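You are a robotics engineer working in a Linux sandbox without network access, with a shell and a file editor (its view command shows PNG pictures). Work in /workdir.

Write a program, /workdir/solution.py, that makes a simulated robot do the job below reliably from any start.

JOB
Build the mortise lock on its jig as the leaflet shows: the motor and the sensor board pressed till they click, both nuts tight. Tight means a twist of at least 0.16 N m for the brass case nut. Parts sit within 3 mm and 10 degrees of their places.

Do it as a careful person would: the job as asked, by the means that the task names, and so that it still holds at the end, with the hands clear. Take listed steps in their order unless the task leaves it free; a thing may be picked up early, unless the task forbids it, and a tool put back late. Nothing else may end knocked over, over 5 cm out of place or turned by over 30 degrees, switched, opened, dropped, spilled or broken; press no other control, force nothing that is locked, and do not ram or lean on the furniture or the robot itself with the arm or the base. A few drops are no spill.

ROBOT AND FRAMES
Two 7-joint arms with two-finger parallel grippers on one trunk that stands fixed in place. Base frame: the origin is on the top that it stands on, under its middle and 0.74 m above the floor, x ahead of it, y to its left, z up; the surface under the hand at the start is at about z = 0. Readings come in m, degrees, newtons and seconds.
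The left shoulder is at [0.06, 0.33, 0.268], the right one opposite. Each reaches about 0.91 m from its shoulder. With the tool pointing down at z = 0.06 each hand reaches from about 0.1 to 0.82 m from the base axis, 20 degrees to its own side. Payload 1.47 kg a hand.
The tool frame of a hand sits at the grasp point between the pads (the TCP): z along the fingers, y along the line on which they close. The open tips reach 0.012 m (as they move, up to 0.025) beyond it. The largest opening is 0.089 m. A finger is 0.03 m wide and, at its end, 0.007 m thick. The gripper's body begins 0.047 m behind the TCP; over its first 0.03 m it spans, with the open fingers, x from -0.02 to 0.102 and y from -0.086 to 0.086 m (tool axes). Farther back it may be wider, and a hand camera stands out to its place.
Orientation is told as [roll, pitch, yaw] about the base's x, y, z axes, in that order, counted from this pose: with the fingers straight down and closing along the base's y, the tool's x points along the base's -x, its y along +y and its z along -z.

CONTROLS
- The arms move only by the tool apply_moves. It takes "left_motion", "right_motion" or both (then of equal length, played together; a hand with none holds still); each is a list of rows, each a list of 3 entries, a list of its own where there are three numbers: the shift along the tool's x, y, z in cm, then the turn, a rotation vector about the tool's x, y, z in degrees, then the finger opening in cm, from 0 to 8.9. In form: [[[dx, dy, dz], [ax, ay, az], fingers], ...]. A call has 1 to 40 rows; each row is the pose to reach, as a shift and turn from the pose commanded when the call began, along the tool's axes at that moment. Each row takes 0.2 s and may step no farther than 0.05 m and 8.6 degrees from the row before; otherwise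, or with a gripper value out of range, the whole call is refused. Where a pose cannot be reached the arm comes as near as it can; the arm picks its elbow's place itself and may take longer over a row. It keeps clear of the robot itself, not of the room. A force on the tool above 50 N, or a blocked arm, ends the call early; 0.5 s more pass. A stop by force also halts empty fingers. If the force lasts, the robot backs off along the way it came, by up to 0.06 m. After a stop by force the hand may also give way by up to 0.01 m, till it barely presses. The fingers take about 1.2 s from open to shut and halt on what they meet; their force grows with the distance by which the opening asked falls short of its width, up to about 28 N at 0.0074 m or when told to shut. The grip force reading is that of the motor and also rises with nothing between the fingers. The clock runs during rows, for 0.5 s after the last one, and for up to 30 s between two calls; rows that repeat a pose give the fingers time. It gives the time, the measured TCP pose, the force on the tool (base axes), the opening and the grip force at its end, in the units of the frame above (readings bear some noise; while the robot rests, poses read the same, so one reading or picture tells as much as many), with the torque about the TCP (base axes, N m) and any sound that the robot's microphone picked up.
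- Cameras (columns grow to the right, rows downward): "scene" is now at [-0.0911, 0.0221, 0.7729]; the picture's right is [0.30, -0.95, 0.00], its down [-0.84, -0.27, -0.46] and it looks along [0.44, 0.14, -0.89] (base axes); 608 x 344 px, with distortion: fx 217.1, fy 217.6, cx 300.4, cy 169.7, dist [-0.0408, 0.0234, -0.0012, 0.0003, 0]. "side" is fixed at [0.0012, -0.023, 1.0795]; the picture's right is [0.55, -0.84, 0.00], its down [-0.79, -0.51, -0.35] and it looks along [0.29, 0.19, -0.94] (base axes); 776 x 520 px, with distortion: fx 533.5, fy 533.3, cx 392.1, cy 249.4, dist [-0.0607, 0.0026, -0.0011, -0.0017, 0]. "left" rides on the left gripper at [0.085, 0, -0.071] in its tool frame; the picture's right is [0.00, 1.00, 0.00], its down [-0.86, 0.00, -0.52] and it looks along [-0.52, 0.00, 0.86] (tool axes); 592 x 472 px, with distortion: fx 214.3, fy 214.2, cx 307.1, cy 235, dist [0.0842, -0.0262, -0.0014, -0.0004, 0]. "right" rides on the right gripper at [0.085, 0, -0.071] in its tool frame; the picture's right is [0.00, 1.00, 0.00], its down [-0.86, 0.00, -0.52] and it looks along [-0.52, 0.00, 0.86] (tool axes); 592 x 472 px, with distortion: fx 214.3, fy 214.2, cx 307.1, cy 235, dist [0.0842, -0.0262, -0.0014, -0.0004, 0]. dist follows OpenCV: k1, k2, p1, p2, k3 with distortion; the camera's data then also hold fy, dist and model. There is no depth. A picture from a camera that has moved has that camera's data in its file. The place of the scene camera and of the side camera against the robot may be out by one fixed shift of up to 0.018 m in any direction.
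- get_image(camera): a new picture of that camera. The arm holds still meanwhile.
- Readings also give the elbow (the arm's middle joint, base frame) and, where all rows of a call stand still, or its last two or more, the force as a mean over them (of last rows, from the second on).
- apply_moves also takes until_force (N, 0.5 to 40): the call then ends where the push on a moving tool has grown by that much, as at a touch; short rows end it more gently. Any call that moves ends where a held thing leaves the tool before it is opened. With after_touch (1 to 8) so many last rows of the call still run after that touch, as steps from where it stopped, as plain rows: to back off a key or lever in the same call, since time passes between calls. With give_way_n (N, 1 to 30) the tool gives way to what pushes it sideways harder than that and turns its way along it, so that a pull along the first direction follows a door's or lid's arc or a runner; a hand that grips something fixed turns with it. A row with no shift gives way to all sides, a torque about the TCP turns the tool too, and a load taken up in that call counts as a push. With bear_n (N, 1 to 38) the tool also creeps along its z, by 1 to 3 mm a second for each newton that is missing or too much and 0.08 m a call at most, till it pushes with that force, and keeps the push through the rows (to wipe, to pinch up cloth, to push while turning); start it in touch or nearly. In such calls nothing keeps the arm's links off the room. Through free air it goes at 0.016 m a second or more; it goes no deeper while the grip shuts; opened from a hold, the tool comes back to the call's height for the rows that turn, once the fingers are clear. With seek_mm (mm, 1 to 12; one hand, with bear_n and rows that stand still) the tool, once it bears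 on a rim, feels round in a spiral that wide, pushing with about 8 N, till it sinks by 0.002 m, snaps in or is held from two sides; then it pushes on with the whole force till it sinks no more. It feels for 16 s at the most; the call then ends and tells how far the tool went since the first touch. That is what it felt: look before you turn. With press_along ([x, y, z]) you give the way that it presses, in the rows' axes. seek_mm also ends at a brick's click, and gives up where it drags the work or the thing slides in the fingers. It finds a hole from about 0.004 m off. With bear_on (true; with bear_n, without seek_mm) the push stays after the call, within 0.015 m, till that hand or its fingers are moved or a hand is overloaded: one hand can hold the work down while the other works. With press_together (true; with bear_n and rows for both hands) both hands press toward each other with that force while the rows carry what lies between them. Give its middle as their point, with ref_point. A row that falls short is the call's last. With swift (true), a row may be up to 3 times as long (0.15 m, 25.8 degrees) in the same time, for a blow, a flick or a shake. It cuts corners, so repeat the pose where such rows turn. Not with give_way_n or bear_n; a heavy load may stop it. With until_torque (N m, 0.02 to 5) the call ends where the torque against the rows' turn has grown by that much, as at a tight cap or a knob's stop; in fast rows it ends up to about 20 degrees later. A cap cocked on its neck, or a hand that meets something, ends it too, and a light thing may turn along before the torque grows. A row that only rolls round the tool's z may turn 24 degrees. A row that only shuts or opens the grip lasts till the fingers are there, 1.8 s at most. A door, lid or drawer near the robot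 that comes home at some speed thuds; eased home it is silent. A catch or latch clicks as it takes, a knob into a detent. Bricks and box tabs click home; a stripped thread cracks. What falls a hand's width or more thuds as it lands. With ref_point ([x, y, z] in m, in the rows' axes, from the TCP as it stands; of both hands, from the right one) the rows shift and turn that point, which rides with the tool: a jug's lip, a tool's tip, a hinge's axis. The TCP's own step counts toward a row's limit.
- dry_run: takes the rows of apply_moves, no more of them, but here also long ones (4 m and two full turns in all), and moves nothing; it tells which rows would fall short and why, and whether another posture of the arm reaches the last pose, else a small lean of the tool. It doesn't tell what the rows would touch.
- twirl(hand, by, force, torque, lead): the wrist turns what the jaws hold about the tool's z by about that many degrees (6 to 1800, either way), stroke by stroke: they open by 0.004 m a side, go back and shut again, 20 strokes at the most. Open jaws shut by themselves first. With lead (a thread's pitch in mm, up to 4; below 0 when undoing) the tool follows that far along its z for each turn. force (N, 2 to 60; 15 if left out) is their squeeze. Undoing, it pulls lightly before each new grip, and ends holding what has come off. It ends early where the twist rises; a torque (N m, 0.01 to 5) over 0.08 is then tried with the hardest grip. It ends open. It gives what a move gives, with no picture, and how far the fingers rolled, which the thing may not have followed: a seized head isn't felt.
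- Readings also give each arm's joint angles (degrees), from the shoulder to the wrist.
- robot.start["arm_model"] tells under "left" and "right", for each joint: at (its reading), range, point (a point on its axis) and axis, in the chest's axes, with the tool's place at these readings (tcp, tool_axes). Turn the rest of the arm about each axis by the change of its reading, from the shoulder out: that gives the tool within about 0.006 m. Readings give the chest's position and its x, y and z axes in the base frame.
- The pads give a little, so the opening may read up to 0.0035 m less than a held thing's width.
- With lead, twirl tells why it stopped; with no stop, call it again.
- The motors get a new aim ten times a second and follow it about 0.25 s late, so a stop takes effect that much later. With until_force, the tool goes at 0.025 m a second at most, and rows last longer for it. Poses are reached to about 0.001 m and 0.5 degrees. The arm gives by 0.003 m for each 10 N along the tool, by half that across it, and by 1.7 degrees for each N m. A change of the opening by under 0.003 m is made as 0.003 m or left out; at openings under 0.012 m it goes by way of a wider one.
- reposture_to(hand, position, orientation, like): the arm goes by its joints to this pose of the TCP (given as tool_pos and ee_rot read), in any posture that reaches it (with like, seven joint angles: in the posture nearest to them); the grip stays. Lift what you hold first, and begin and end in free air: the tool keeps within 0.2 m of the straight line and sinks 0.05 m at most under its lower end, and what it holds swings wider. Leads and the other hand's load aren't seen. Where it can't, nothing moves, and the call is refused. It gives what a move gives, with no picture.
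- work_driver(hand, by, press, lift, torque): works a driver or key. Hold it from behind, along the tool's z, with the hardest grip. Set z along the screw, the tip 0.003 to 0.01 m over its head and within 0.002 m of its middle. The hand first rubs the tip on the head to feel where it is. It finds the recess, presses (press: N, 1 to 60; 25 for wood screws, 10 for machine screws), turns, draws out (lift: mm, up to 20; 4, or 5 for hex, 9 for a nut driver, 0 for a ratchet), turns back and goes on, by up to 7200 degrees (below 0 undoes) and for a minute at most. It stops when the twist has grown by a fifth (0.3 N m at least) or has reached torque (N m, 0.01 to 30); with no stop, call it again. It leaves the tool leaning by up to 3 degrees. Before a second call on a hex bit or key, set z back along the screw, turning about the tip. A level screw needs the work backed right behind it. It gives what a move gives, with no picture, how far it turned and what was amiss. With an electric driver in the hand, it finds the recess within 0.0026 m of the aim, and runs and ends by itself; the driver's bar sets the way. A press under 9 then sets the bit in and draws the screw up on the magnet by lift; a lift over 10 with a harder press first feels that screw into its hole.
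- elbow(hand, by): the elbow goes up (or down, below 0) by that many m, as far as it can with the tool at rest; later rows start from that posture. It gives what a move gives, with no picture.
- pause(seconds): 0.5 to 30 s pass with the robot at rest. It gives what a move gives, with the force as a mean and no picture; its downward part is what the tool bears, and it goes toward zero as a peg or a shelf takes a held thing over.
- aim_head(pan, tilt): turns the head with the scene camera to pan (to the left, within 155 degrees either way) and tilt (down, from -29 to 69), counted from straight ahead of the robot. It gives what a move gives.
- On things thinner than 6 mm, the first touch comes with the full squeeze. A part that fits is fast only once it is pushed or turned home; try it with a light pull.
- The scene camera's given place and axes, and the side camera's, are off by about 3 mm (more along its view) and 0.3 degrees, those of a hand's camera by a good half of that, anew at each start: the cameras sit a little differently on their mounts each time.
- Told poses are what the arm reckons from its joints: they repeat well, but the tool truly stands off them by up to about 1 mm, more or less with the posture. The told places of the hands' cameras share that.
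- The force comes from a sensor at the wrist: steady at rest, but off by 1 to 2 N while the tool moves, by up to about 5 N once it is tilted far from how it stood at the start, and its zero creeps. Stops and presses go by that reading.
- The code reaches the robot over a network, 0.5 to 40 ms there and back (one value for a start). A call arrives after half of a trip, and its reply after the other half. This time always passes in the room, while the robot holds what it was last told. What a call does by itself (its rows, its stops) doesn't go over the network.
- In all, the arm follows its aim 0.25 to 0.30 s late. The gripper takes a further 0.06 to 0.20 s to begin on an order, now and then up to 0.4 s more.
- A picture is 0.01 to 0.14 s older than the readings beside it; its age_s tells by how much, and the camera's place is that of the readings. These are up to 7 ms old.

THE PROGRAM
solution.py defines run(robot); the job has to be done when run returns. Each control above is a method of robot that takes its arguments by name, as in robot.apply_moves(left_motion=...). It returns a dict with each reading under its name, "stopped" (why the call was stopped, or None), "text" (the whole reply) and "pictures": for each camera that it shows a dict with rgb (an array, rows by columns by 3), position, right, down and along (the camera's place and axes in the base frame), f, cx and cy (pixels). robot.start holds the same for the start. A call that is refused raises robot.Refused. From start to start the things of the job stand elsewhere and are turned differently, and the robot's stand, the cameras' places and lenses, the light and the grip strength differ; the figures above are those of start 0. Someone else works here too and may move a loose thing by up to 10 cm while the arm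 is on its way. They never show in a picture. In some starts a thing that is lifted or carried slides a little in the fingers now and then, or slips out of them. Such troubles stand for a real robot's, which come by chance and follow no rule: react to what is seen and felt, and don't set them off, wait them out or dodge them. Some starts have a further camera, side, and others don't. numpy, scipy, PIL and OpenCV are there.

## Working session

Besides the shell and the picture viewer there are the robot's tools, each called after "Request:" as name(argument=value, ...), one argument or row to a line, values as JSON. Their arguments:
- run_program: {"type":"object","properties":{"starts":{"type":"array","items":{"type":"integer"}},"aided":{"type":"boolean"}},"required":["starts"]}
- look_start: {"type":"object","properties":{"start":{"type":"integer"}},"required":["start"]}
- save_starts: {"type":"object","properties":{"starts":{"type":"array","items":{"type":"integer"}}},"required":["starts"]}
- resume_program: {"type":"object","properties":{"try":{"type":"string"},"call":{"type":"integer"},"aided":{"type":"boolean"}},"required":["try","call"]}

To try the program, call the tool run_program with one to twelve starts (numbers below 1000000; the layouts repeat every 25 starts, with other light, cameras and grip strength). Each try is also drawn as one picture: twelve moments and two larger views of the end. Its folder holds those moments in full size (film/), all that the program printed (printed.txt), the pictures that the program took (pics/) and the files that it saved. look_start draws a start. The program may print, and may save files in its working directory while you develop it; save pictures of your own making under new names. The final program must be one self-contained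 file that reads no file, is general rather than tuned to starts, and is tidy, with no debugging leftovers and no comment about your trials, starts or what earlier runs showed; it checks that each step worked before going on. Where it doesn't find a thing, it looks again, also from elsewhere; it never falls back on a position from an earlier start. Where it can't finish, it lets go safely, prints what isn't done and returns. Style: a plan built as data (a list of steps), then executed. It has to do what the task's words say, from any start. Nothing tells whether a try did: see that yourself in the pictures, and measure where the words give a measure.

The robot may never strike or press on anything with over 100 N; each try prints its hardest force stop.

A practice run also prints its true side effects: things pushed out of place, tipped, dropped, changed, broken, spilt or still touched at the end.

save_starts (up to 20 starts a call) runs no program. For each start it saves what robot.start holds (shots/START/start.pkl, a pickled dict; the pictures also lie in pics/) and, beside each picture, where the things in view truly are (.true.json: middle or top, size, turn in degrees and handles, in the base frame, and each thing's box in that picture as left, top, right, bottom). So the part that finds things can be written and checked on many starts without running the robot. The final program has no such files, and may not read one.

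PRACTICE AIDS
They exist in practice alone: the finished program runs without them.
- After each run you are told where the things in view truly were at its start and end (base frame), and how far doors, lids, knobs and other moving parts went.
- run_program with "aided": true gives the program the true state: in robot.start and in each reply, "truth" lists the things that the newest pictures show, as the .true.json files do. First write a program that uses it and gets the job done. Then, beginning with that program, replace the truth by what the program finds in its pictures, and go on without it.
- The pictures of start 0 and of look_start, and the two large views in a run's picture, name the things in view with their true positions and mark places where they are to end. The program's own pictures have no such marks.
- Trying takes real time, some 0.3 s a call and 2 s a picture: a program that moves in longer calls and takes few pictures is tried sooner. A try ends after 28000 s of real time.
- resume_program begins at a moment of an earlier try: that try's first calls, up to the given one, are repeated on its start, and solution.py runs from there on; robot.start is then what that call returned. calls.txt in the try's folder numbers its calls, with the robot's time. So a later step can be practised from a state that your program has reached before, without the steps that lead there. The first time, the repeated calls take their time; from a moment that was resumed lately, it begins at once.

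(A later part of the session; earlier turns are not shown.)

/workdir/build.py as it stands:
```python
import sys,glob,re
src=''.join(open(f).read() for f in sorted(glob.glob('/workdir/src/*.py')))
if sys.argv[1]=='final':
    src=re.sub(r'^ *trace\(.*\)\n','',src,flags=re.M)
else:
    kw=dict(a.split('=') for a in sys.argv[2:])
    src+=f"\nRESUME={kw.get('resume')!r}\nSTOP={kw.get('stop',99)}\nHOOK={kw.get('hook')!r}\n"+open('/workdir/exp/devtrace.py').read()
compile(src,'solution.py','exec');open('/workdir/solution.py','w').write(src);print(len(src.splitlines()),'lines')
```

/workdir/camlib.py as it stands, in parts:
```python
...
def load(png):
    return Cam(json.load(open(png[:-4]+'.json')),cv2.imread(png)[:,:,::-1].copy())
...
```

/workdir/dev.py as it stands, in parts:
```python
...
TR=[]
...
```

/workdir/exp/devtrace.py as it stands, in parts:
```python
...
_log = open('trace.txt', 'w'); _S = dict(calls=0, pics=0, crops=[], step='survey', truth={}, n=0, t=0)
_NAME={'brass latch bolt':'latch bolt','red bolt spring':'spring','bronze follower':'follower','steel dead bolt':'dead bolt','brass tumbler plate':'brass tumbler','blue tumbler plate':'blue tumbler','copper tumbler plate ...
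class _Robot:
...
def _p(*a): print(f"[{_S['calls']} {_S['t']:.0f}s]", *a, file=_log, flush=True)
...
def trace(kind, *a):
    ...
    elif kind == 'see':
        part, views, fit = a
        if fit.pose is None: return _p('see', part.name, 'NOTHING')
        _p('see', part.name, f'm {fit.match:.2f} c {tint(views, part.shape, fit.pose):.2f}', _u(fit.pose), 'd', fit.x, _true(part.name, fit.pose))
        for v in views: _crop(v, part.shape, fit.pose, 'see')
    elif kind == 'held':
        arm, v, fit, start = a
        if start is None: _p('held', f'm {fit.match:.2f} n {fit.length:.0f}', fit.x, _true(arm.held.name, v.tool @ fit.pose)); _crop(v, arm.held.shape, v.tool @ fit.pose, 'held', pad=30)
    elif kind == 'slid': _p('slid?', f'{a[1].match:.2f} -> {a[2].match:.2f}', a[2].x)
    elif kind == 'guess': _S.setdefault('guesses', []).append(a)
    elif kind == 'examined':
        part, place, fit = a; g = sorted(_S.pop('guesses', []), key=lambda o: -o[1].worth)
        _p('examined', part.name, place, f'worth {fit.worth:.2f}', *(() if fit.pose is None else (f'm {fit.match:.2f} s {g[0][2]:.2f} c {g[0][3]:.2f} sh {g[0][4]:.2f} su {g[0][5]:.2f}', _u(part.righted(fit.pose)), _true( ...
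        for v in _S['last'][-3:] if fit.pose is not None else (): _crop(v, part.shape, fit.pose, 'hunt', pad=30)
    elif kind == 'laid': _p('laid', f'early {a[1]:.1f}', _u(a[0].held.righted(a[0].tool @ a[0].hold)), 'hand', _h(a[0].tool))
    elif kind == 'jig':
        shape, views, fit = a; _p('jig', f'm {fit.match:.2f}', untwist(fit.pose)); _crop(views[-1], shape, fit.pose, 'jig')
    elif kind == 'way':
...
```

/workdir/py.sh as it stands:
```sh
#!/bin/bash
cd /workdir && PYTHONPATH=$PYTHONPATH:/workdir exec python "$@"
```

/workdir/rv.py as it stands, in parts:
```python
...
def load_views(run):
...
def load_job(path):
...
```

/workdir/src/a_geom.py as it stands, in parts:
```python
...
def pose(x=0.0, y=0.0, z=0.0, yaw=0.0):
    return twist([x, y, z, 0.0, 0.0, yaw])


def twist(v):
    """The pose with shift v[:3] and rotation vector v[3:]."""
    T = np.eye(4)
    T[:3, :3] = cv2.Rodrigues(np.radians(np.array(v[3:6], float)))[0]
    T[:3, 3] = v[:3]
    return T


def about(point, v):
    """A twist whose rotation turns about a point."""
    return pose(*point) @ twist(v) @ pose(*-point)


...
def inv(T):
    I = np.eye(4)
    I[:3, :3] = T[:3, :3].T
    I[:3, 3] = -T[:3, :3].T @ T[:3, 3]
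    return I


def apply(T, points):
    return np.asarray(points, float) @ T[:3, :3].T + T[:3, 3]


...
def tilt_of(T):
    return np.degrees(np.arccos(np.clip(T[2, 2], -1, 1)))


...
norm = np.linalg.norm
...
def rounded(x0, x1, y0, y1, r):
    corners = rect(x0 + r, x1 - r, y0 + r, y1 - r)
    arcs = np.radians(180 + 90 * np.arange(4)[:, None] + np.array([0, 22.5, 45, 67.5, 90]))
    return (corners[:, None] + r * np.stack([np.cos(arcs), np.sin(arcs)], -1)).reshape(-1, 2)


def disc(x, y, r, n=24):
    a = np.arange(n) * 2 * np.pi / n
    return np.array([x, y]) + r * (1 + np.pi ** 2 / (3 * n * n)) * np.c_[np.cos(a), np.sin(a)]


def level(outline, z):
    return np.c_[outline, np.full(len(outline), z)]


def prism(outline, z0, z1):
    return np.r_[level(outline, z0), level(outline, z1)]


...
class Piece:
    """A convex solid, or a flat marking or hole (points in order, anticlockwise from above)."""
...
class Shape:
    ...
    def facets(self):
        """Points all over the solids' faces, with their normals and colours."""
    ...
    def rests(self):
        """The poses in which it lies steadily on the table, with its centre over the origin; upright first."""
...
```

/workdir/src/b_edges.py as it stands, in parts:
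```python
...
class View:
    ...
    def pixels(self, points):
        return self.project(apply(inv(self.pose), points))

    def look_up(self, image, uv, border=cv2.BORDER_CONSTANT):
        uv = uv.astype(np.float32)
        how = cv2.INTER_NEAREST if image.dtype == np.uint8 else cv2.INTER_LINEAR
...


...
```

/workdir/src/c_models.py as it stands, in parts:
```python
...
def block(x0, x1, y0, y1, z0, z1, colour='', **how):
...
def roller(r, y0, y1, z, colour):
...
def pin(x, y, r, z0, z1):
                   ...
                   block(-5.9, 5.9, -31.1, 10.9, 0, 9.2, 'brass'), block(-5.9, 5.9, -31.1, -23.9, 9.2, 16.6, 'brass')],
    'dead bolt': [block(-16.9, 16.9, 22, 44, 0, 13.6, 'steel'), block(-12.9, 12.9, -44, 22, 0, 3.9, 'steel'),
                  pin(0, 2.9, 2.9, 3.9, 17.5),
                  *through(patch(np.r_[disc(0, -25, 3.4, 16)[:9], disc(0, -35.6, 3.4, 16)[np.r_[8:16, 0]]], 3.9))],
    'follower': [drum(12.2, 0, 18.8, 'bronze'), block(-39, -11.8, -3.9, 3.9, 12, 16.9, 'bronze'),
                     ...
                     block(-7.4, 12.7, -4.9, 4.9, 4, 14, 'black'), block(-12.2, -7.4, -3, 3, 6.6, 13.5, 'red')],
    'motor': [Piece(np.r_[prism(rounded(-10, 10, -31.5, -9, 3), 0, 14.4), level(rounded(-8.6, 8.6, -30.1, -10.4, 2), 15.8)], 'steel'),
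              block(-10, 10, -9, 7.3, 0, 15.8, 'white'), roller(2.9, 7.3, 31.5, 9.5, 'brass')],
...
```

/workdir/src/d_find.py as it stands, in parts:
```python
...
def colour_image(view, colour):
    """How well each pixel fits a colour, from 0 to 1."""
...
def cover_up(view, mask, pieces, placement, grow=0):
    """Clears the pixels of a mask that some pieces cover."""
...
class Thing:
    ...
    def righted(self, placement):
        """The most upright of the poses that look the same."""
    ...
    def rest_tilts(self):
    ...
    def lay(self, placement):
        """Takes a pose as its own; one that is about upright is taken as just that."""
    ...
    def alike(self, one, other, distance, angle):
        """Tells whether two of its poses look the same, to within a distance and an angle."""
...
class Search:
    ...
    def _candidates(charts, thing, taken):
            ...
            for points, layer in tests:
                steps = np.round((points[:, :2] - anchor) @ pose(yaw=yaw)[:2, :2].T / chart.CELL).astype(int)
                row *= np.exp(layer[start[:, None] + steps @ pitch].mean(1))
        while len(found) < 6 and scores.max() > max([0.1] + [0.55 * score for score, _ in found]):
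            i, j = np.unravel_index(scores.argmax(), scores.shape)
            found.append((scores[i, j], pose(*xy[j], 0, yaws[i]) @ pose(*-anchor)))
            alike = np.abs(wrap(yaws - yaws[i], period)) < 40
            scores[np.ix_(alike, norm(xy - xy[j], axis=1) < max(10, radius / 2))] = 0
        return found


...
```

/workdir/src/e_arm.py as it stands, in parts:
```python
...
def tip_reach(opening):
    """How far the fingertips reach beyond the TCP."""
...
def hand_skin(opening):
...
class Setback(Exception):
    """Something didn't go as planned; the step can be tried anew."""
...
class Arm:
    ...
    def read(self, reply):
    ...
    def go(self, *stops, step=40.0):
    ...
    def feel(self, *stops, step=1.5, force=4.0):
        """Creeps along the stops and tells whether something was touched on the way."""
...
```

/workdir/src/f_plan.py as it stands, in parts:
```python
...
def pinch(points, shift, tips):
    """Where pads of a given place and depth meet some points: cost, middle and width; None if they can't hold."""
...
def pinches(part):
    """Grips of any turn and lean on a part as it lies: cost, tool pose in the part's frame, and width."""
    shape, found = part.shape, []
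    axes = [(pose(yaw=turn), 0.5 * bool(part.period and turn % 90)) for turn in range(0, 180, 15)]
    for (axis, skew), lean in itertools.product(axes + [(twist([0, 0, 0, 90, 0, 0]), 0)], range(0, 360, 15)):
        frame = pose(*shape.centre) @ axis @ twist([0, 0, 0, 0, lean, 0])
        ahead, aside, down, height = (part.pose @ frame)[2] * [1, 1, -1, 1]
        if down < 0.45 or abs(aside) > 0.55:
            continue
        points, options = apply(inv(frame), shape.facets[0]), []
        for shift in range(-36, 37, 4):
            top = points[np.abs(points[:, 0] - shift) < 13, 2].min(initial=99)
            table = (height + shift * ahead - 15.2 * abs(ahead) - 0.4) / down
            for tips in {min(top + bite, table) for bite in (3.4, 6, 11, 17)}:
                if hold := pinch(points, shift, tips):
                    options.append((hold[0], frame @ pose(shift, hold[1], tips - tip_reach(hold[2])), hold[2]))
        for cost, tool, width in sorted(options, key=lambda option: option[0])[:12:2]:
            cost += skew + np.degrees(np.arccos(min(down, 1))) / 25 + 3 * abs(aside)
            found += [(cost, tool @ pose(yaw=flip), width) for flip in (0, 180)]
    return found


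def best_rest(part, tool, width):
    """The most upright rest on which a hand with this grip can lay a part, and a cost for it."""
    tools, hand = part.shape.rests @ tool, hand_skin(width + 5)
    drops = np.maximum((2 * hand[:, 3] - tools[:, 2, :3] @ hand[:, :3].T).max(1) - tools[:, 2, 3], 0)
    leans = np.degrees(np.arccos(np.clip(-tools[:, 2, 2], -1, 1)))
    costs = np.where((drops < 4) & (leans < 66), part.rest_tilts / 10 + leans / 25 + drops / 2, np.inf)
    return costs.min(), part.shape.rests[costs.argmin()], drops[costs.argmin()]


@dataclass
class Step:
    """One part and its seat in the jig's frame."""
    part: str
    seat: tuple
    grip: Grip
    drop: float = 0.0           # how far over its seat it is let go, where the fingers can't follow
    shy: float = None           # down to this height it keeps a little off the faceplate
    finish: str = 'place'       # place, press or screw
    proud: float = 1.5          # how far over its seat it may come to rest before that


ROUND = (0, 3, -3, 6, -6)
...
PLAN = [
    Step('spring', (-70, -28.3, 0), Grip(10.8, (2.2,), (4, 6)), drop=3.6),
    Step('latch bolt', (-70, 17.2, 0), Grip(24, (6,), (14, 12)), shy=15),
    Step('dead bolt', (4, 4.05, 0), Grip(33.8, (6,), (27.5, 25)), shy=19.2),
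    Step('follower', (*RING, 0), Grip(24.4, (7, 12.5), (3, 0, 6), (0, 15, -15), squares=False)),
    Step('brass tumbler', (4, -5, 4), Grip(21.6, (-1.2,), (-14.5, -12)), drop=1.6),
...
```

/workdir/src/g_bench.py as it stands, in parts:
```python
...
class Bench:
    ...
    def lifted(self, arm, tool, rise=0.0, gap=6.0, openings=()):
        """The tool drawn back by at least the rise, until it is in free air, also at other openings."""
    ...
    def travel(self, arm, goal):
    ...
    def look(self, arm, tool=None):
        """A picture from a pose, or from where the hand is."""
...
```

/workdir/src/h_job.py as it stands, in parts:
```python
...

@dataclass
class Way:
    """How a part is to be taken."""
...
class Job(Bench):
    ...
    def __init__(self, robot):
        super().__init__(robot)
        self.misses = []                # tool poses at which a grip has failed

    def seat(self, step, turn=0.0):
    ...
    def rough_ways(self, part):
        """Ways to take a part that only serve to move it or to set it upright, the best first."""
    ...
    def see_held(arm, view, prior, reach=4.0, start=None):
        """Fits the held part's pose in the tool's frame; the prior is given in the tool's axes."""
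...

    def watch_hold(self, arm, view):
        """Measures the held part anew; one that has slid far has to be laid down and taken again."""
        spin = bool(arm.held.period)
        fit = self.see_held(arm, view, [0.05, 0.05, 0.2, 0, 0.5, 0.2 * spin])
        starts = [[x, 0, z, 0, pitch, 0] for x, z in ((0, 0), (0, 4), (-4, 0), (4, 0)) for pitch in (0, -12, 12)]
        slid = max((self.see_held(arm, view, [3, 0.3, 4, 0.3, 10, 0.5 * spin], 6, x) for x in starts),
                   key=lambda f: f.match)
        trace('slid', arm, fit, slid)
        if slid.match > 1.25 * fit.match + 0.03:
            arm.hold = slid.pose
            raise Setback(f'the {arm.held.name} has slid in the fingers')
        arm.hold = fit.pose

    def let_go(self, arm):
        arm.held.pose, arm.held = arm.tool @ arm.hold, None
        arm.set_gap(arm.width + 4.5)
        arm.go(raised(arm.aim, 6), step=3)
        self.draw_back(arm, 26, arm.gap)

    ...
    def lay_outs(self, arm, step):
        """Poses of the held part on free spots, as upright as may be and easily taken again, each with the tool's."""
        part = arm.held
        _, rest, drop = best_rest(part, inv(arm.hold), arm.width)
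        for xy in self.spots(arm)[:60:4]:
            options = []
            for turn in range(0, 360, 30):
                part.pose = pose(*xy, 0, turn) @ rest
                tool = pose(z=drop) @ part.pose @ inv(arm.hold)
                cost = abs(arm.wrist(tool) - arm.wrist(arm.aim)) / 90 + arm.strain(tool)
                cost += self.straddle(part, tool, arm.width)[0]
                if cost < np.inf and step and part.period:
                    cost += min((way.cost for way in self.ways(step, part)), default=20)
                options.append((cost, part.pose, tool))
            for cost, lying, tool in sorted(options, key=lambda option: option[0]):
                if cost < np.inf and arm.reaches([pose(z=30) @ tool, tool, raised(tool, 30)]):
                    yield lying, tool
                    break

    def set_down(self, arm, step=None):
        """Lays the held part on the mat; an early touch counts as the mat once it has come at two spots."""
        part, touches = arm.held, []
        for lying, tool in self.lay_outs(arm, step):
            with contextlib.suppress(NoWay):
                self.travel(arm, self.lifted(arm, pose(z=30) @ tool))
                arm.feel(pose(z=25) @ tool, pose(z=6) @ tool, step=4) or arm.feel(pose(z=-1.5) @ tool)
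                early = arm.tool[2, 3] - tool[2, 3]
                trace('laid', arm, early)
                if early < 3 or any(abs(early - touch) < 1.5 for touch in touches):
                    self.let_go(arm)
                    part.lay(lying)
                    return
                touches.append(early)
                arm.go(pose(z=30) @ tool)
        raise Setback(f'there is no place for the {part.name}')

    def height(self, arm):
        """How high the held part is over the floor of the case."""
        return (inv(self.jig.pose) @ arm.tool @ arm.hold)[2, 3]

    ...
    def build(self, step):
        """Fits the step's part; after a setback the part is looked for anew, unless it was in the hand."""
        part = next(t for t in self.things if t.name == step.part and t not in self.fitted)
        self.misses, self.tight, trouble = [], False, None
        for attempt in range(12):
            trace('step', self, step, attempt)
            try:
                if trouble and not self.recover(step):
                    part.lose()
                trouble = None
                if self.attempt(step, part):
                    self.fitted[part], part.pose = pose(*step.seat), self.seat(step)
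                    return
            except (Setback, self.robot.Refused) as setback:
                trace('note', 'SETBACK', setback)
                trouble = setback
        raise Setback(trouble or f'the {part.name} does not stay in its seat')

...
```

View /workdir/tmp/v.jpg

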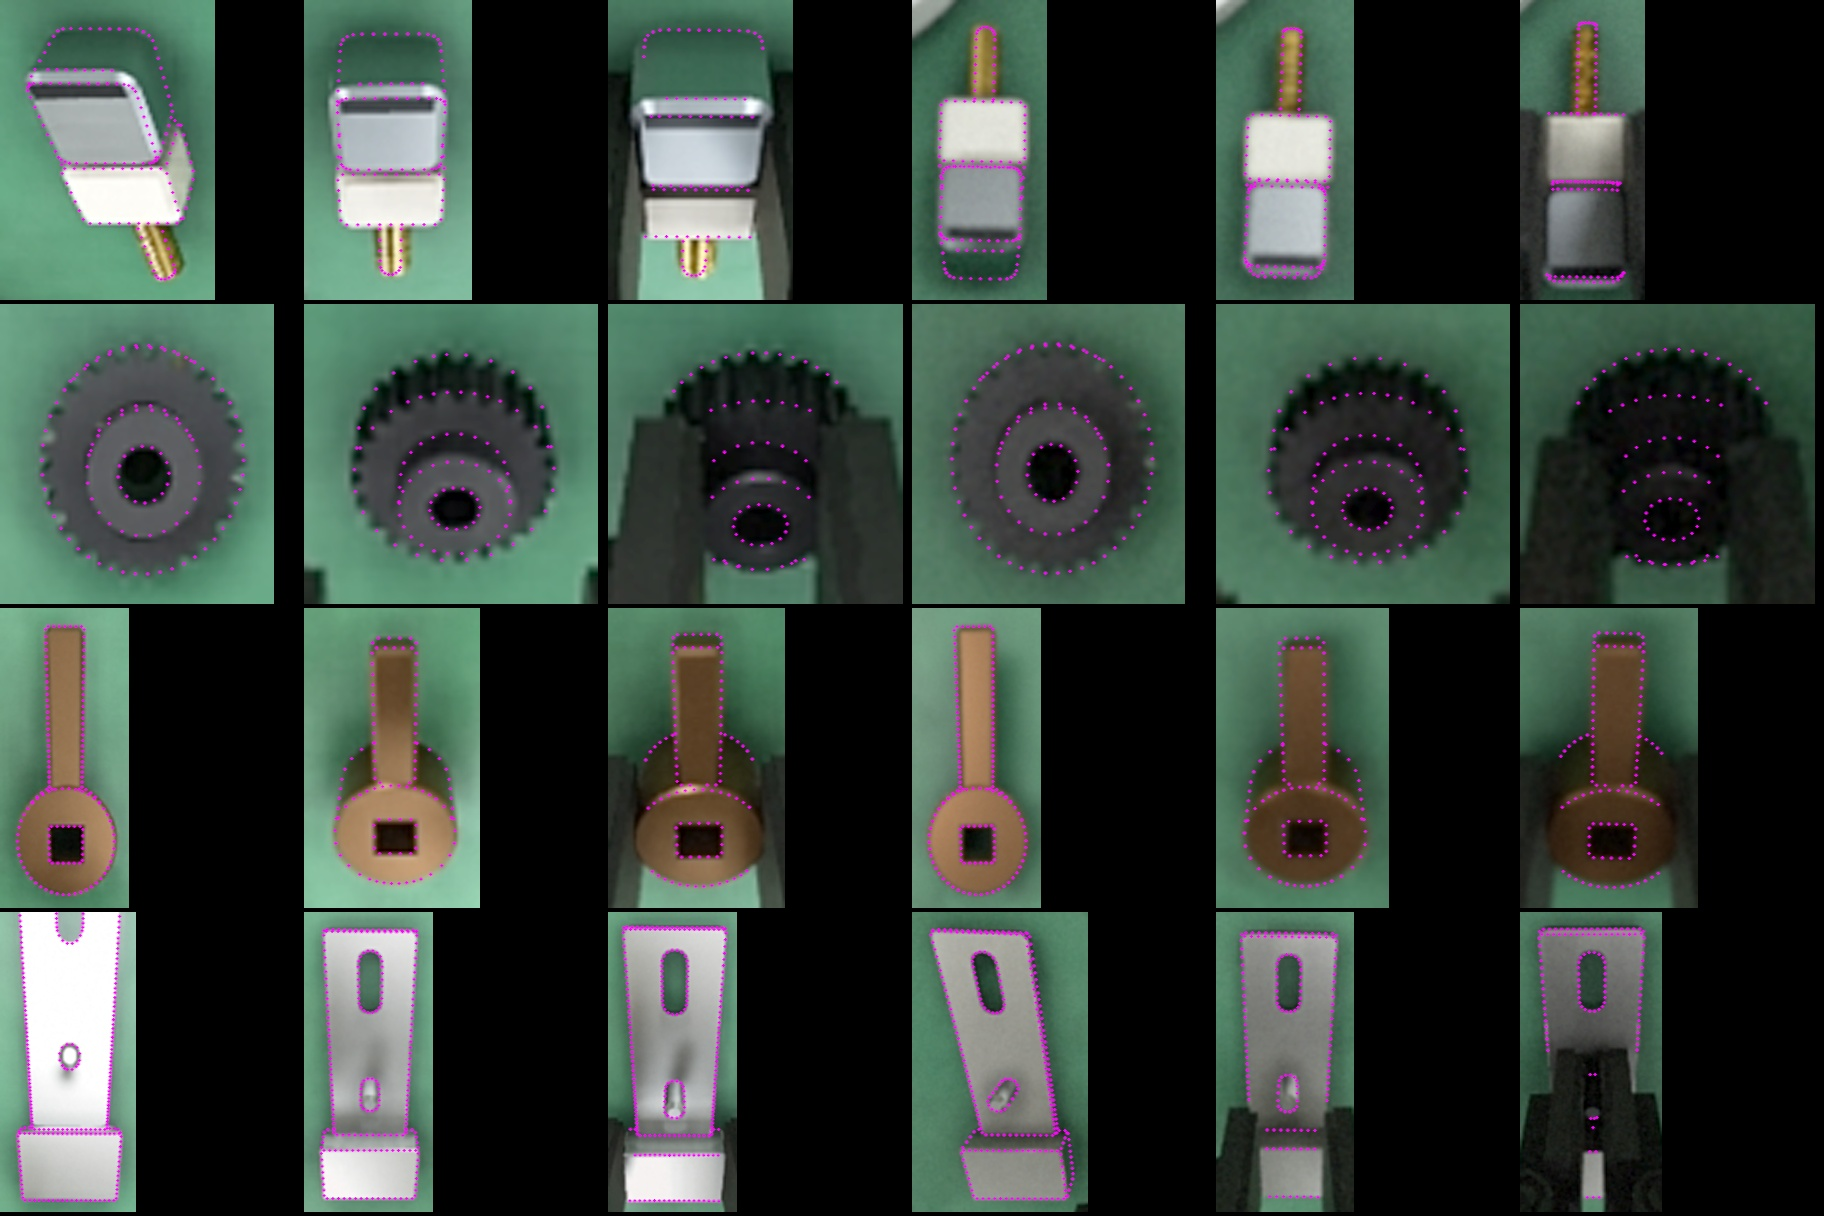

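```bash
cd /workdir; cat > tmp/sub.py <<'E'
def sub(f,a,b):
    f='/workdir/src/'+[x for x in __import__('os').listdir('/workdir/src') if x.startswith(f+'_')][0] if len(f)==1 else f
    s=open(f).read();assert s.count(a)==1,(f,a,s.count(a));open(f,'w').write(s.replace(a,b))
def between(f,a,z,b):
    f='/workdir/src/'+[x for x in __import__('os').listdir('/workdir/src') if x.startswith(f+'_')][0] if len(f)==1 else f
    s=open(f).read();assert s.count(a)==1,(f,a,s.count(a));i=s.index(a);j=s.index(z,i+1) if z else len(s);open(f,'w').write(s[:i]+b+s[j:])
E
python - <<'E'
exec(open('/workdir/tmp/sub.py').read())
between('c',"    'motor': [","    'black gear'","""    'motor': [Piece(np.r_[prism(rounded(-9.7, 9.7, -31.2, -9, 3), 0, 13), level(rounded(-9, 9, -29.8, -10.7, 2), 14.9)], 'steel'),
              block(-10, 10, -9, 7.1, 0, 14.7, 'white'), roller(2.5, 7.1, 31.6, 8.5, 'brass')],
""")
sub('c',"block(-16.9, 16.9, 22, 44, 0, 13.6, 'steel'), block(-12.9, 12.9, -44, 22, 0, 3.9, 'steel'),\n                  pin(0, 2.9, 2.9, 3.9, 17.5),","block(-16.9, 16.9, 22.4, 44, 0, 13.4, 'steel'), block(-12.9, 12.9, -44, 22.4, 0, 3.6, 'steel'),\n                  pin(0, 2.9, 2.9, 3.6, 17.3),")
sub('c',"disc(0, -25, 3.4, 16)[:9], disc(0, -35.6, 3.4, 16)[np.r_[8:16, 0]]], 3.9))","disc(0, -25.2, 3.4, 16)[:9], disc(0, -35.8, 3.4, 16)[np.r_[8:16, 0]]], 3.6))")
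between('f',"def best_rest","@dataclass\nclass Step",'''def best_rest(part, tool, width):
    """The most upright rest that a hand with this grip can bring a part to: cost, rest, and pose for letting go."""
    shape, tips = part.shape, np.arange(-48, 49, 12)
    poses = shape.rests[:, None] @ np.array([tool @ twist([0, 0, 0, 0, tip, 0]) @ inv(tool) for tip in tips])
    poses[..., :3, 3] = -poses[..., :3, :3] @ shape.centre
    poses[..., 2, 3] = -(poses[..., 2, :3] @ shape.points.T).min(2)
    # A part that is let go tipped settles on its rest, as long as its centre sinks all the way there.
    climbs = np.diff(poses[..., 2, :3] @ shape.centre + poses[..., 2, 3], axis=1)
    left, right = (np.minimum.accumulate(side, axis=1) > 0.1 for side in (-climbs[:, 3::-1], climbs[:, 4:]))
    settles = np.c_[left[:, ::-1], np.ones(len(poses), bool), right]
    settles[:, :4], settles[:, 5:] = np.c_[np.zeros(len(poses), bool), settles[:, :3]], np.c_[settles[:, 6:], np.zeros(len(poses), bool)]
    tools, hand = (poses @ tool)[..., 2, :], hand_skin(width + 5)
    leans = np.degrees(np.arccos(np.clip(-tools[..., 2], -1, 1)))
    fit, drops = settles & (leans < 66), np.full(leans.shape, np.inf)
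    drops[fit] = np.maximum((2 * hand[:, 3] - tools[fit, :3] @ hand[:, :3].T).max(1) - tools[fit, 3], 0)
    costs = np.where(drops < 4, part.rest_tilts[:, None] / 10 + leans / 25 + drops / 2 + np.abs(tips) / 15, np.inf)
    best = np.unravel_index(costs.argmin(), costs.shape)
    return costs[best], shape.rests[best[0]], pose(z=min(drops[best], 4)) @ poses[best]


''')
sub('f',"""    climbs = np.diff(poses[..., 2, :3] @ shape.centre + poses[..., 2, 3], axis=1)
    left, right = (np.minimum.accumulate(side, axis=1) > 0.1 for side in (-climbs[:, 3::-1], climbs[:, 4:]))
    settles = np.c_[left[:, ::-1], np.ones(len(poses), bool), right]
    settles[:, :4], settles[:, 5:] = np.c_[np.zeros(len(poses), bool), settles[:, :3]], np.c_[settles[:, 6:], np.zeros(len(poses), bool)]
""","""    heights, settles = poses[..., 2, :3] @ shape.centre + poses[..., 2, 3], np.tile(tips == 0, (len(poses), 1))
    for side in (1, -1):
        rising = np.logical_and.accumulate(np.diff(heights[:, 4::side]) > 0.05, axis=1)
        settles[:, 4 + side::side][:, :3] = rising[:, 1:]
""")
sub('h',"        _, rest, drop = best_rest(part, inv(arm.hold), arm.width)\n","        _, rest, release = best_rest(part, inv(arm.hold), arm.width)\n")
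sub('h',"tool = pose(z=drop) @ part.pose @ inv(arm.hold)","tool = pose(*xy, 0, turn) @ release @ inv(arm.hold)")
between('h',"    def watch_hold","    def let_go",'''    def watch_hold(self, arm, view):
        """Measures the held part anew; one that has slid far has to be laid down and taken again."""
        spin = bool(arm.held.period)
        fit = self.see_held(arm, view, [0.05, 0.05, 0.2, 0, 0.5, 0.2 * spin])
        starts = [[0, 0, z, 0, pitch, 0] for z in (0, 2.5, 5, 8) for pitch in (0, -10, 10, -20, 20)]
        slid = max((self.see_held(arm, view, [0.2, 0.1, 4, 0, 10, 0.5 * spin], 5, x) for x in starts),
                   key=lambda f: f.match)
        before, after = (view.pixels(apply(view.tool @ f.pose, arm.held.shape.facets[0])) for f in (fit, slid))
        trace('slid', arm, fit, slid, norm(after - before, axis=1).mean())
        if slid.match > 1.15 * fit.match + 0.04 and norm(after - before, axis=1).mean() > 2:
            arm.hold = slid.pose
            raise Setback(f'the {arm.held.name} has slid in the fingers')
        arm.hold = fit.pose

''')
sub('/workdir/exp/devtrace.py',"{a[2].match:.2f}', a[2].x)","{a[2].match:.2f} px {a[3]:.1f}', a[2].x)")
E
cat > tmp/val5.py <<'E'
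# slides: false alarms on stored held pictures, and detection of simulated ones
from rv import *
import sys,collections
res=[]
for run in sys.argv[1:]:
    V=load_views(run);states=sorted(glob.glob(f'runs/{run}/state_*'))
    pics=[pickle.load(open(s,'rb'))['pics'] for s in states]+[len(V)-1];done=collections.Counter()
    for s,a,b in zip(states,pics,pics[1:]):
        job,step=load_job(s);vs=V[a+1:b+1]
        part=next(t for t in job.things if t.name==step.part and t not in job.fitted)
        if part.pose is None or len(vs)<5 or not vs[2].m['held'] or not vs[4].m['held'] or done[part.name]>1: continue
        done[part.name]+=1
        G=vs[2].tool@vs[2].m['hold'];G[2,3]=part.foot if abs(G[2,3]-part.foot)<3 else 0
        arm=[x for x in job.arms if x.side==vs[2].arm.side][0];arm.held,arm.hold=part,inv(vs[2].tool)@G
        H=arm.hold=job.see_held(arm,vs[2],[0.1,0.1,0,0,0,1.5 if part.period else 0]).pose;mid=apply(H,part.shape.middle)*[0,0,1];row=[]
        for dz,dp in ((0,0),(1.5,0),(3,0),(6,0),(0,5),(2,-12)):
            arm.hold=inv(about(mid,[0,0,dz,0,dp,0]))@H;TR.clear();alarm=False
            try: job.watch_hold(arm,vs[4])
            except Setback: alarm=True
            f,g,px=TR[-1][2:];e=apply(arm.hold,part.shape.middle)-apply(H,part.shape.middle)
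            row.append((alarm,f.match,g.match,px,e[0],e[2],tilt_of(inv(H)@arm.hold)))
        res.append((run,part.name,np.array(row,float)))
pickle.dump(res,open(f'tmp/val5_{sys.argv[1]}.pkl','wb'))
E
cat > tmp/show5.py <<'E'
import pickle,glob,numpy as np,collections
R=sum((pickle.load(open(f,'rb')) for f in glob.glob('tmp/val5_*.pkl')),[]);by=collections.defaultdict(list)
for run,n,r in R: by[n].append(r)
for n,v in by.items():
    v=np.array(v);bad=(v[...,0]==0)&((np.abs(v[...,4])>1)|(np.abs(v[...,5])>1.2)|(v[...,6]>4));wrong=(v[...,0]==1)&((np.abs(v[...,4])>2)|(np.abs(v[...,5])>2)|(v[...,6]>7))
    print(f'{n:15}{len(v):3} m {v[:,0,1].min():.2f} px {v[:,0,3].max():.1f} z {v[:,0,5].mean():5.2f}±{v[:,0,5].std():.2f} alarms',v[...,0].sum(0).astype(int),'missed',bad.sum(0),'wrong',wrong.sum(0))
E
(./py.sh tmp/val5.py 018_start3 018_start4 021_start3 021_start1 &  ./py.sh tmp/val5.py 018_start7 018_start8 018_start6 & wait) 2>&1 | tail -5; python tmp/show5.py
```

```text
spring           9 m 0.61 px 2.4 z  0.16±0.39 alarms [1 5 9 9 1 5] missed [0 4 0 0 8 4] wrong [1 1 2 2 1 0]
latch bolt       6 m 0.49 px 0.5 z -0.27±0.36 alarms [0 0 5 6 3 6] missed [0 1 1 0 3 0] wrong [0 0 0 0 0 0]
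dead bolt        8 m 0.50 px 1.8 z  0.04±0.66 alarms [0 1 3 8 3 8] missed [1 0 4 0 5 0] wrong [0 1 1 1 0 1]
follower         7 m 0.54 px 0.6 z -0.04±0.42 alarms [0 0 5 7 0 7] missed [0 1 2 0 7 0] wrong [0 0 0 1 0 1]
brass tumbler    7 m 0.50 px 1.1 z -0.09±0.22 alarms [0 0 5 7 1 7] missed [0 0 2 0 3 0] wrong [0 0 0 0 0 1]
blue tumbler     7 m 0.60 px 0.5 z -0.34±0.17 alarms [0 0 4 7 5 7] missed [0 0 3 0 2 0] wrong [0 0 0 0 0 0]
copper tumbler   7 m 0.58 px 0.3 z -0.20±0.19 alarms [0 0 3 7 0 7] missed [0 0 4 0 7 0] wrong [0 0 0 0 0 0]
sensor board     6 m 0.41 px 0.9 z -0.29±0.43 alarms [0 0 2 6 1 6] missed [0 1 4 0 1 0] wrong [0 0 0 0 0 0]
motor            7 m 0.56 px 0.9 z  0.02±0.18 alarms [0 0 7 7 1 7] missed [0 2 0 0 3 0] wrong [0 0 0 0 0 0]
black gear       7 m 0.30 px 0.8 z -0.00±0.12 alarms [0 1 6 7 0 7] missed [0 6 1 0 7 0] wrong [0 0 0 0 0 0]
white gear       5 m 0.41 px 0.5 z -0.06±0.15 alarms [0 0 5 5 0 5] missed [0 0 0 0 5 0] wrong [0 0 0 0 0 0]
sleeve          10 m 0.51 px 0.5 z -0.14±0.21 alarms [ 0  1 10 10  0 10] missed [ 0  1  0  0 10  0] wrong [0 0 0 0 0 1]
cover            5 m 0.45 px 0.7 z -0.24±0.40 alarms [0 0 1 5 0 5] missed [0 0 1 0 0 0] wrong [0 0 0 0 0 0]
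nut              9 m 0.70 px 0.4 z -0.15±0.25 alarms [0 0 8 9 0 9] missed [0 0 1 0 7 0] wrong [0 0 0 0 0 0]
bar              5 m 0.62 px 5.8 z  0.12±0.10 alarms [0 1 4 5 0 5] missed [0 4 1 0 5 0] wrong [0 0 0 0 0 0]
```

```bash
cd /workdir; python - <<'E'
exec(open('/workdir/tmp/sub.py').read())
between('h',"    def watch_hold","    def let_go",'''    def watch_hold(self, arm, view):
        """Measures the held part anew; one that has slid far has to be laid down and taken again."""
        spin = bool(arm.held.period)
        fit = self.see_held(arm, view, [0.05, 0.05, 0.2, 0, 0.5, 0.2 * spin])
        starts = [[0, 0, z, 0, pitch, 0] for z in (0, 2.5, 5, 8) for pitch in (0, -10, 10, -20, 20)]
        slid = max((self.see_held(arm, view, [0.2, 0.1, 4, 0, 10, 0.5 * spin], 5, x) for x in starts),
                   key=lambda f: f.match)
        best = slid if slid.match > 1.08 * fit.match + 0.03 and self.slides < 3 else fit
        before, after = (view.pixels(apply(view.tool @ T, arm.held.shape.facets[0])) for T in (arm.hold, best.pose))
        trace('slid', arm, fit, slid, norm(after - before, axis=1).mean())
        arm.hold = best.pose
        if norm(after - before, axis=1).mean() > 3 and self.slides < 3:
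            self.slides += 1
            raise Setback(f'the {arm.held.name} has slid in the fingers')

''')
sub('h',"""        self.misses = []                # tool poses at which a grip has failed
""","""        self.misses = []                # tool poses at which a grip has failed in this step
        self.slides = 0                 # how often its part has seemed to slide in the fingers
        self.tight = False              # whether its part has been screwed tight
""")
sub('h',"self.misses, self.tight, trouble = [], False, None","self.misses, self.slides, self.tight, trouble = [], 0, False, None")
E
sed -i 's/alarm=False$/alarm=False;job.slides=0/' tmp/val5.py
(./py.sh tmp/val5.py 018_start3 018_start4 021_start3 021_start1 &  ./py.sh tmp/val5.py 018_start7 018_start8 018_start6 & wait) 2>&1 | tail -5; python tmp/show5.py
cat > tmp/val6.py <<'E'
# can every rest of every part be brought upright?
from rv import *
import time,sys
job,_=load_job(sorted(glob.glob('runs/021_start1/state_*'))[0])
for t in job.things:
    if not t.large or t.name=='cover': t.pose=None
seen=set()
for part in job.things:
    if part.name in seen or (part.large and part.name!='cover') or (len(sys.argv)>1 and part.name not in sys.argv[1:]): continue
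    seen.add(part.name);step=next(s for s in PLAN if s.part==part.name);done=[]
    for rest,tilt in zip(part.shape.rests,part.rest_tilts):
        if any(part.alike(rest,r,2,5) or (not part.period and abs(tilt-t2)<3) or (part.name in('follower',) and abs(tilt-t2)<3) for r,t2 in done): continue
        done.append((rest,tilt));cur=rest;out=f'{part.name:15}{tilt:4.0f}';t0=time.time()
        for k in range(4):
            part.foot=0;part.lay(pose(380,-120,0,30)@cur)
            if tilt_of(part.pose)<1: break
            W=job.rough_ways(part)
            if not W: out+=' NO WAY';break
            w=W[0];c,cur,rel=best_rest(part,w.tool,w.width)
            out+=f' -> {tilt_of(part.righted(cur)):3.0f} (c {w.cost:.1f} w {w.width:.0f} lean {180-tilt_of(part.pose@w.tool):.0f}/{180-tilt_of(rel@w.tool):.0f} tip {np.degrees(np.arccos(np.clip(rel[2,:3]@cur[2,:3],-1,1))):.0f})'
        print(out,f'{time.time()-t0:.0f}s',flush=True)
    part.pose=None
E
timeout 500 ./py.sh tmp/val6.py
```

```text
spring           9 m 0.61 px 2.4 z  0.09±0.65 alarms [0 2 7 9 0 0] missed [2 1 1 0 4 2] wrong [0 1 1 2 0 0]
latch bolt       6 m 0.49 px 1.6 z -0.31±0.42 alarms [0 0 5 6 0 4] missed [0 1 0 0 1 2] wrong [0 0 0 0 0 0]
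dead bolt        8 m 0.50 px 3.2 z  0.47±1.76 alarms [1 1 7 8 4 8] missed [0 0 0 0 1 0] wrong [1 1 1 1 0 1]
follower         7 m 0.54 px 1.7 z -0.08±0.53 alarms [0 0 6 7 0 6] missed [0 1 1 0 1 1] wrong [0 0 0 1 0 1]
brass tumbler    7 m 0.50 px 0.3 z -0.09±0.22 alarms [0 0 5 7 0 7] missed [0 0 0 0 0 0] wrong [0 0 0 0 0 1]
blue tumbler     7 m 0.60 px 0.7 z -0.34±0.17 alarms [0 0 2 7 0 7] missed [0 0 0 0 0 0] wrong [0 0 0 0 0 0]
copper tumbler   7 m 0.58 px 0.6 z -0.20±0.19 alarms [0 0 4 7 0 7] missed [0 0 0 0 2 0] wrong [0 0 0 0 0 0]
sensor board     6 m 0.41 px 1.9 z -0.58±0.62 alarms [0 0 2 6 0 4] missed [2 2 3 0 3 0] wrong [0 0 0 0 0 0]
motor            7 m 0.56 px 0.7 z  0.03±0.19 alarms [0 0 7 7 0 7] missed [0 0 0 0 0 0] wrong [0 0 0 0 0 0]
black gear       7 m 0.30 px 0.9 z -0.03±0.22 alarms [0 0 1 7 0 7] missed [3 3 3 0 6 0] wrong [0 0 0 0 0 0]
white gear       5 m 0.41 px 0.4 z -0.06±0.15 alarms [0 0 4 5 0 4] missed [0 0 0 0 1 0] wrong [0 0 0 0 0 0]
sleeve          10 m 0.51 px 0.7 z -0.15±0.24 alarms [ 0  0  7 10  0  5] missed [0 0 0 0 0 2] wrong [0 0 0 0 0 0]
cover            5 m 0.45 px 1.3 z -0.31±0.31 alarms [0 0 4 5 2 5] missed [0 0 0 0 0 0] wrong [0 0 0 0 0 0]
nut              9 m 0.70 px 1.1 z -0.18±0.33 alarms [0 0 5 9 0 3] missed [0 0 0 0 0 0] wrong [0 0 0 0 0 0]
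bar              5 m 0.62 px 1.0 z  0.20±0.29 alarms [0 0 3 5 0 5] missed [0 1 0 0 0 0] wrong [0 0 0 0 0 0]
cover             0 0s
cover            90 ->   0 (c 7.5 w 40 lean 30/48 tip 12) 1s
cover            90 ->   0 (c 7.0 w 26 lean 30/60 tip 0) 1s
cover           180 NO WAY 0s
cover            90 ->   0 (c 7.2 w 26 lean 30/60 tip 0) 1s
cover            90 ->   0 (c 7.2 w 40 lean 45/45 tip 0) 1s
brass tumbler     0 0s
brass tumbler    90 ->   0 (c 7.3 w 48 lean 45/21 tip 24) 1s
brass tumbler    90 ->   0 (c 5.7 w 22 lean 45/33 tip 12) 1s
brass tumbler   180 -> 180 (c 21.0 w 48 lean 0/0 tip 0) -> 180 (c 21.0 w 48 lean 0/0 tip 0) -> 180 (c 21.0 w 48 lean 0/0 tip 0) -> 180 (c 21.0 w 48 lean 0/0 tip 0) 1s
brass tumbler    90 ->   0 (c 5.6 w 22 lean 30/48 tip 12) 1s
brass tumbler    90 ->   0 (c 6.8 w 48 lean 15/63 tip 12) 1s
blue tumbler      0 0s
blue tumbler     90 ->   0 (c 7.5 w 48 lean 46/21 tip 24) 1s
blue tumbler     90 ->   0 (c 6.0 w 26 lean 60/6 tip 24) 0s
blue tumbler    180 -> 180 (c 21.0 w 48 lean 0/0 tip 0) -> 180 (c 21.0 w 48 lean 0/0 tip 0) -> 180 (c 21.0 w 48 lean 0/0 tip 0) -> 180 (c 21.0 w 48 lean 0/0 tip 0) 1s
blue tumbler     90 ->   0 (c 6.0 w 26 lean 60/6 tip 24) 1s
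blue tumbler     90 ->   0 (c 6.8 w 48 lean 15/63 tip 12) 1s
copper tumbler    0 0s
copper tumbler   90 ->   0 (c 7.6 w 48 lean 46/21 tip 24) 1s
copper tumbler   90 ->   0 (c 5.9 w 26 lean 45/21 tip 24) 1s
copper tumbler  180 -> 180 (c 21.0 w 26 lean 0/0 tip 0) -> 180 (c 21.0 w 26 lean 0/0 tip 0) -> 180 (c 21.0 w 26 lean 0/0 tip 0) -> 180 (c 21.0 w 26 lean 0/0 tip 0) 1s
copper tumbler   90 ->   0 (c 5.9 w 26 lean 60/18 tip 12) 1s
copper tumbler   90 ->   0 (c 6.8 w 48 lean 15/63 tip 12) 1s
bar               0 0s
bar              90 ->   0 (c 6.1 w 8 lean 30/60 tip 0) 1s
bar              90 ->   0 (c 5.5 w 8 lean 30/60 tip 0) 1s
spring            0 0s
spring           90 ->   0 (c 5.5 w 11 lean 15/63 tip 12) 1s
latch bolt        0 0s
latch bolt       90 ->   0 (c 8.0 w 62 lean 46/9 tip 36) 1s
latch bolt       90 ->   0 (c 5.9 w 12 lean 60/18 tip 12) 1s
latch bolt      177 ->  90 (c 14.3 w 12 lean 33/60 tip 0) ->   0 (c 5.9 w 12 lean 60/18 tip 12) 2s
latch bolt       90 ->   0 (c 7.8 w 62 lean 17/51 tip 24) 1s
dead bolt         0 0s
dead bolt        90 ->   0 (c 6.8 w 22 lean 45/33 tip 12) 1s
dead bolt       174 ->  90 (c 14.6 w 26 lean 54/30 tip 0) ->   0 (c 6.1 w 34 lean 30/60 tip 0) 1s
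dead bolt        90 ->   0 (c 6.1 w 34 lean 30/60 tip 0) 1s
dead bolt        90 ->   0 (c 6.5 w 22 lean 30/60 tip 0) 1s
follower          0 0s
follower         90 ->   0 (c 8.0 w 25 lean 62/18 tip 12) 1s
follower        180 ->  90 (c 14.8 w 24 lean 30/61 tip 0) ->   0 (c 8.0 w 25 lean 62/18 tip 12) 3s
sensor board      0 0s
sensor board     73 ->   0 (c 4.8 w 10 lean 43/30 tip 0) 1s
sensor board    107 ->   0 (c 7.0 w 14 lean 32/63 tip 12) 1s
sensor board    102 ->   0 (c 7.2 w 30 lean 12/54 tip 36) 1s
sensor board    180 -> 103 (c 15.2 w 14 lean 15/62 tip 0) ->   0 (c 6.6 w 14 lean 28/63 tip 12) 1s
sensor board    102 ->   0 (c 7.3 w 30 lean 57/9 tip 36) 1s
sensor board    103 ->   0 (c 6.6 w 14 lean 28/63 tip 12) 1s
motor             0 0s
motor            90 ->   0 (c 7.2 w 63 lean 30/24 tip 36) 1s
motor           179 ->  90 (c 14.5 w 20 lean 59/30 tip 0) ->   0 (c 5.3 w 20 lean 45/45 tip 0) 2s
motor            90 ->   0 (c 5.5 w 20 lean 30/60 tip 0) 1s
motor           179 ->  90 (c 14.5 w 20 lean 59/30 tip 0) ->   0 (c 5.3 w 20 lean 45/45 tip 0) 2s
motor            90 ->   0 (c 5.3 w 20 lean 45/45 tip 0) 1s
motor           179 ->  90 (c 14.5 w 20 lean 29/60 tip 0) ->   0 (c 5.3 w 20 lean 45/45 tip 0) 2s
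motor            90 ->   0 (c 6.6 w 63 lean 15/63 tip 12) 1s
black gear        0 0s
black gear       90 ->   0 (c 5.9 w 24 lean 15/63 tip 12) 1s
black gear      130 ->   0 (c 9.8 w 24 lean 40/54 tip 36) 1s
black gear      180 ->  90 (c 14.7 w 24 lean 30/60 tip 0) ->   0 (c 5.5 w 24 lean 15/63 tip 12) 3s
white gear        0 0s
white gear       90 ->   0 (c 6.0 w 34 lean 45/33 tip 12) 1s
white gear      180 ->  90 (c 14.7 w 34 lean 30/60 tip 0) ->   0 (c 5.8 w 34 lean 60/18 tip 12) 3s
sleeve            0 0s
sleeve           90 ->   0 (c 5.7 w 13 lean 0/66 tip 24) 2s
nut               0 0s
nut              90 ->   0 (c 5.9 w 24 lean 45/33 tip 12) 1s
nut              41 ->   0 (c 3.3 w 24 lean 41/0 tip 0) 1s
nut             180 ->  90 (c 14.8 w 24 lean 15/63 tip 12) ->   0 (c 5.6 w 24 lean 60/30 tip 0) 2s
```

```bash
cd /workdir; python - <<'E'
exec(open('/workdir/tmp/sub.py').read())
sub('h',"slid.match > 1.08 * fit.match + 0.03","slid.match > 1.15 * fit.match + 0.05")
between('f',"        points, options = apply(inv(frame), shape.facets[0]), []","    return found\n",'''        points = apply(inv(frame), shape.facets[0])
        awkward = skew + np.degrees(np.arccos(min(down, 1))) / 25 + 3 * abs(aside)
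        for shift in range(-40, 41, 5):
            top = points[np.abs(points[:, 0] - shift) < 13, 2].min(initial=99)
            table = (height + shift * ahead - 15.2 * abs(ahead) - 0.4) / down
            for tips in {min(top + bite, table) for bite in (3.4, 6.5, 13)}:
                if hold := pinch(points, shift, tips):
                    cost, middle, width = hold
                    tool = frame @ pose(shift, middle, tips - tip_reach(width))
                    found += [(cost + awkward, tool @ pose(yaw=flip), width) for flip in (0, 180)]
''')
between('h',"    def set_down","    def height",'''    def vacant(self, arm, lying):
        """Tells from a picture whether the mat is still bare where the held part is to lie."""
        view, shape = self.look(arm), arm.held.shape
        cover_up(view, view.free, shape.solids, view.tool @ arm.hold, 8)
        spots = apply(lying, shape.facets[0][::10])[:, None, :2] + disc(0, 0, 10, 8)
        uv = view.pixels(level(spots.reshape(-1, 2), 0.0))[None]
        seen = view.look_up(view.free, uv) > 0
        taken = (view.look_up(colour_image(view, 'mat'), uv)[seen] < 0.2).sum() / (seen.sum() + 20)
        trace('vacant', view, uv[seen], taken)
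        return taken < 0.1

    def set_down(self, arm, step=None):
        """Lays the held part on the mat; an early touch counts as the mat once it has come at two spots."""
        part, touches = arm.held, []
        for lying, tool in self.lay_outs(arm, step):
            with contextlib.suppress(NoWay):
                self.travel(arm, self.lifted(arm, pose(z=30) @ tool))
                if not self.vacant(arm, lying):
                    continue
                arm.feel(pose(z=25) @ tool, pose(z=6) @ tool, step=4) or arm.feel(pose(z=-1.5) @ tool)
                early = arm.tool[2, 3] - tool[2, 3]
                trace('laid', arm, early)
                if early < 3 or any(abs(early - touch) < 1.5 for touch in touches):
                    self.let_go(arm)
                    part.lay(lying)
                    return
                touches.append(early)
                arm.go(pose(z=30) @ tool)
        raise Setback(f'there is no place for the {part.name}')

''')
sub('h',"for attempt in range(12):","for attempt in range(16):")
sub('/workdir/exp/devtrace.py',"    elif kind == 'guess':","""    elif kind == 'vacant':
        _p('vacant', len(a[1]), f'taken {a[2]:.2f}'); im = a[0].rgb[:, :, ::-1].astype(np.uint8).copy()
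        for p in a[1][::5]: cv2.circle(im, (int(p[0]), int(p[1])), 0, (255, 0, 255))
        _S['crops'].append(im[110:372, 170:432])
    elif kind == 'guess':""")
E
timeout 500 ./py.sh tmp/val6.py 'brass tumbler' 'sensor board' sleeve bar 'dead bolt' nut; python build.py dev
```

```text
brass tumbler     0 0s
brass tumbler    90 ->   0 (c 7.2 w 48 lean 45/33 tip 12) 1s
brass tumbler    90 ->   0 (c 5.8 w 22 lean 60/18 tip 12) 1s
brass tumbler   180 ->  90 (c 18.5 w 48 lean 30/60 tip 0) ->   0 (c 6.9 w 48 lean 15/63 tip 12) 1s
brass tumbler    90 ->   0 (c 5.9 w 22 lean 30/48 tip 12) 1s
brass tumbler    90 ->   0 (c 6.9 w 48 lean 15/63 tip 12) 1s
bar               0 0s
bar              90 ->   0 (c 6.0 w 8 lean 30/60 tip 0) 1s
bar              90 ->   0 (c 5.3 w 8 lean 30/60 tip 0) 1s
dead bolt         0 0s
dead bolt        90 ->   0 (c 6.7 w 22 lean 45/33 tip 12) 1s
dead bolt       174 ->  90 (c 14.8 w 26 lean 39/45 tip 0) ->   0 (c 6.2 w 34 lean 30/60 tip 0) 2s
dead bolt        90 ->   0 (c 6.2 w 34 lean 30/60 tip 0) 1s
dead bolt        90 ->   0 (c 6.4 w 22 lean 30/60 tip 0) 1s
sensor board      0 0s
sensor board     73 ->   0 (c 5.0 w 10 lean 13/60 tip 0) 1s
sensor board    107 ->   0 (c 7.1 w 14 lean 32/63 tip 12) 1s
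sensor board    102 ->   0 (c 7.2 w 30 lean 12/54 tip 36) 1s
sensor board    180 -> 103 (c 15.2 w 14 lean 15/62 tip 0) ->   0 (c 6.4 w 10 lean 28/63 tip 12) 2s
sensor board    102 ->   0 (c 7.1 w 30 lean 57/9 tip 36) 1s
sensor board    103 ->   0 (c 6.4 w 10 lean 28/63 tip 12) 1s
sleeve            0 0s
sleeve           90 ->   0 (c 5.7 w 13 lean 0/66 tip 24) 2s
nut               0 0s
nut              90 ->   0 (c 5.8 w 24 lean 45/33 tip 12) 1s
nut              41 ->   0 (c 3.3 w 24 lean 41/0 tip 0) 1s
nut             180 ->  90 (c 14.7 w 24 lean 15/63 tip 12) ->   0 (c 5.5 w 24 lean 60/30 tip 0) 2s
1965 lines
```

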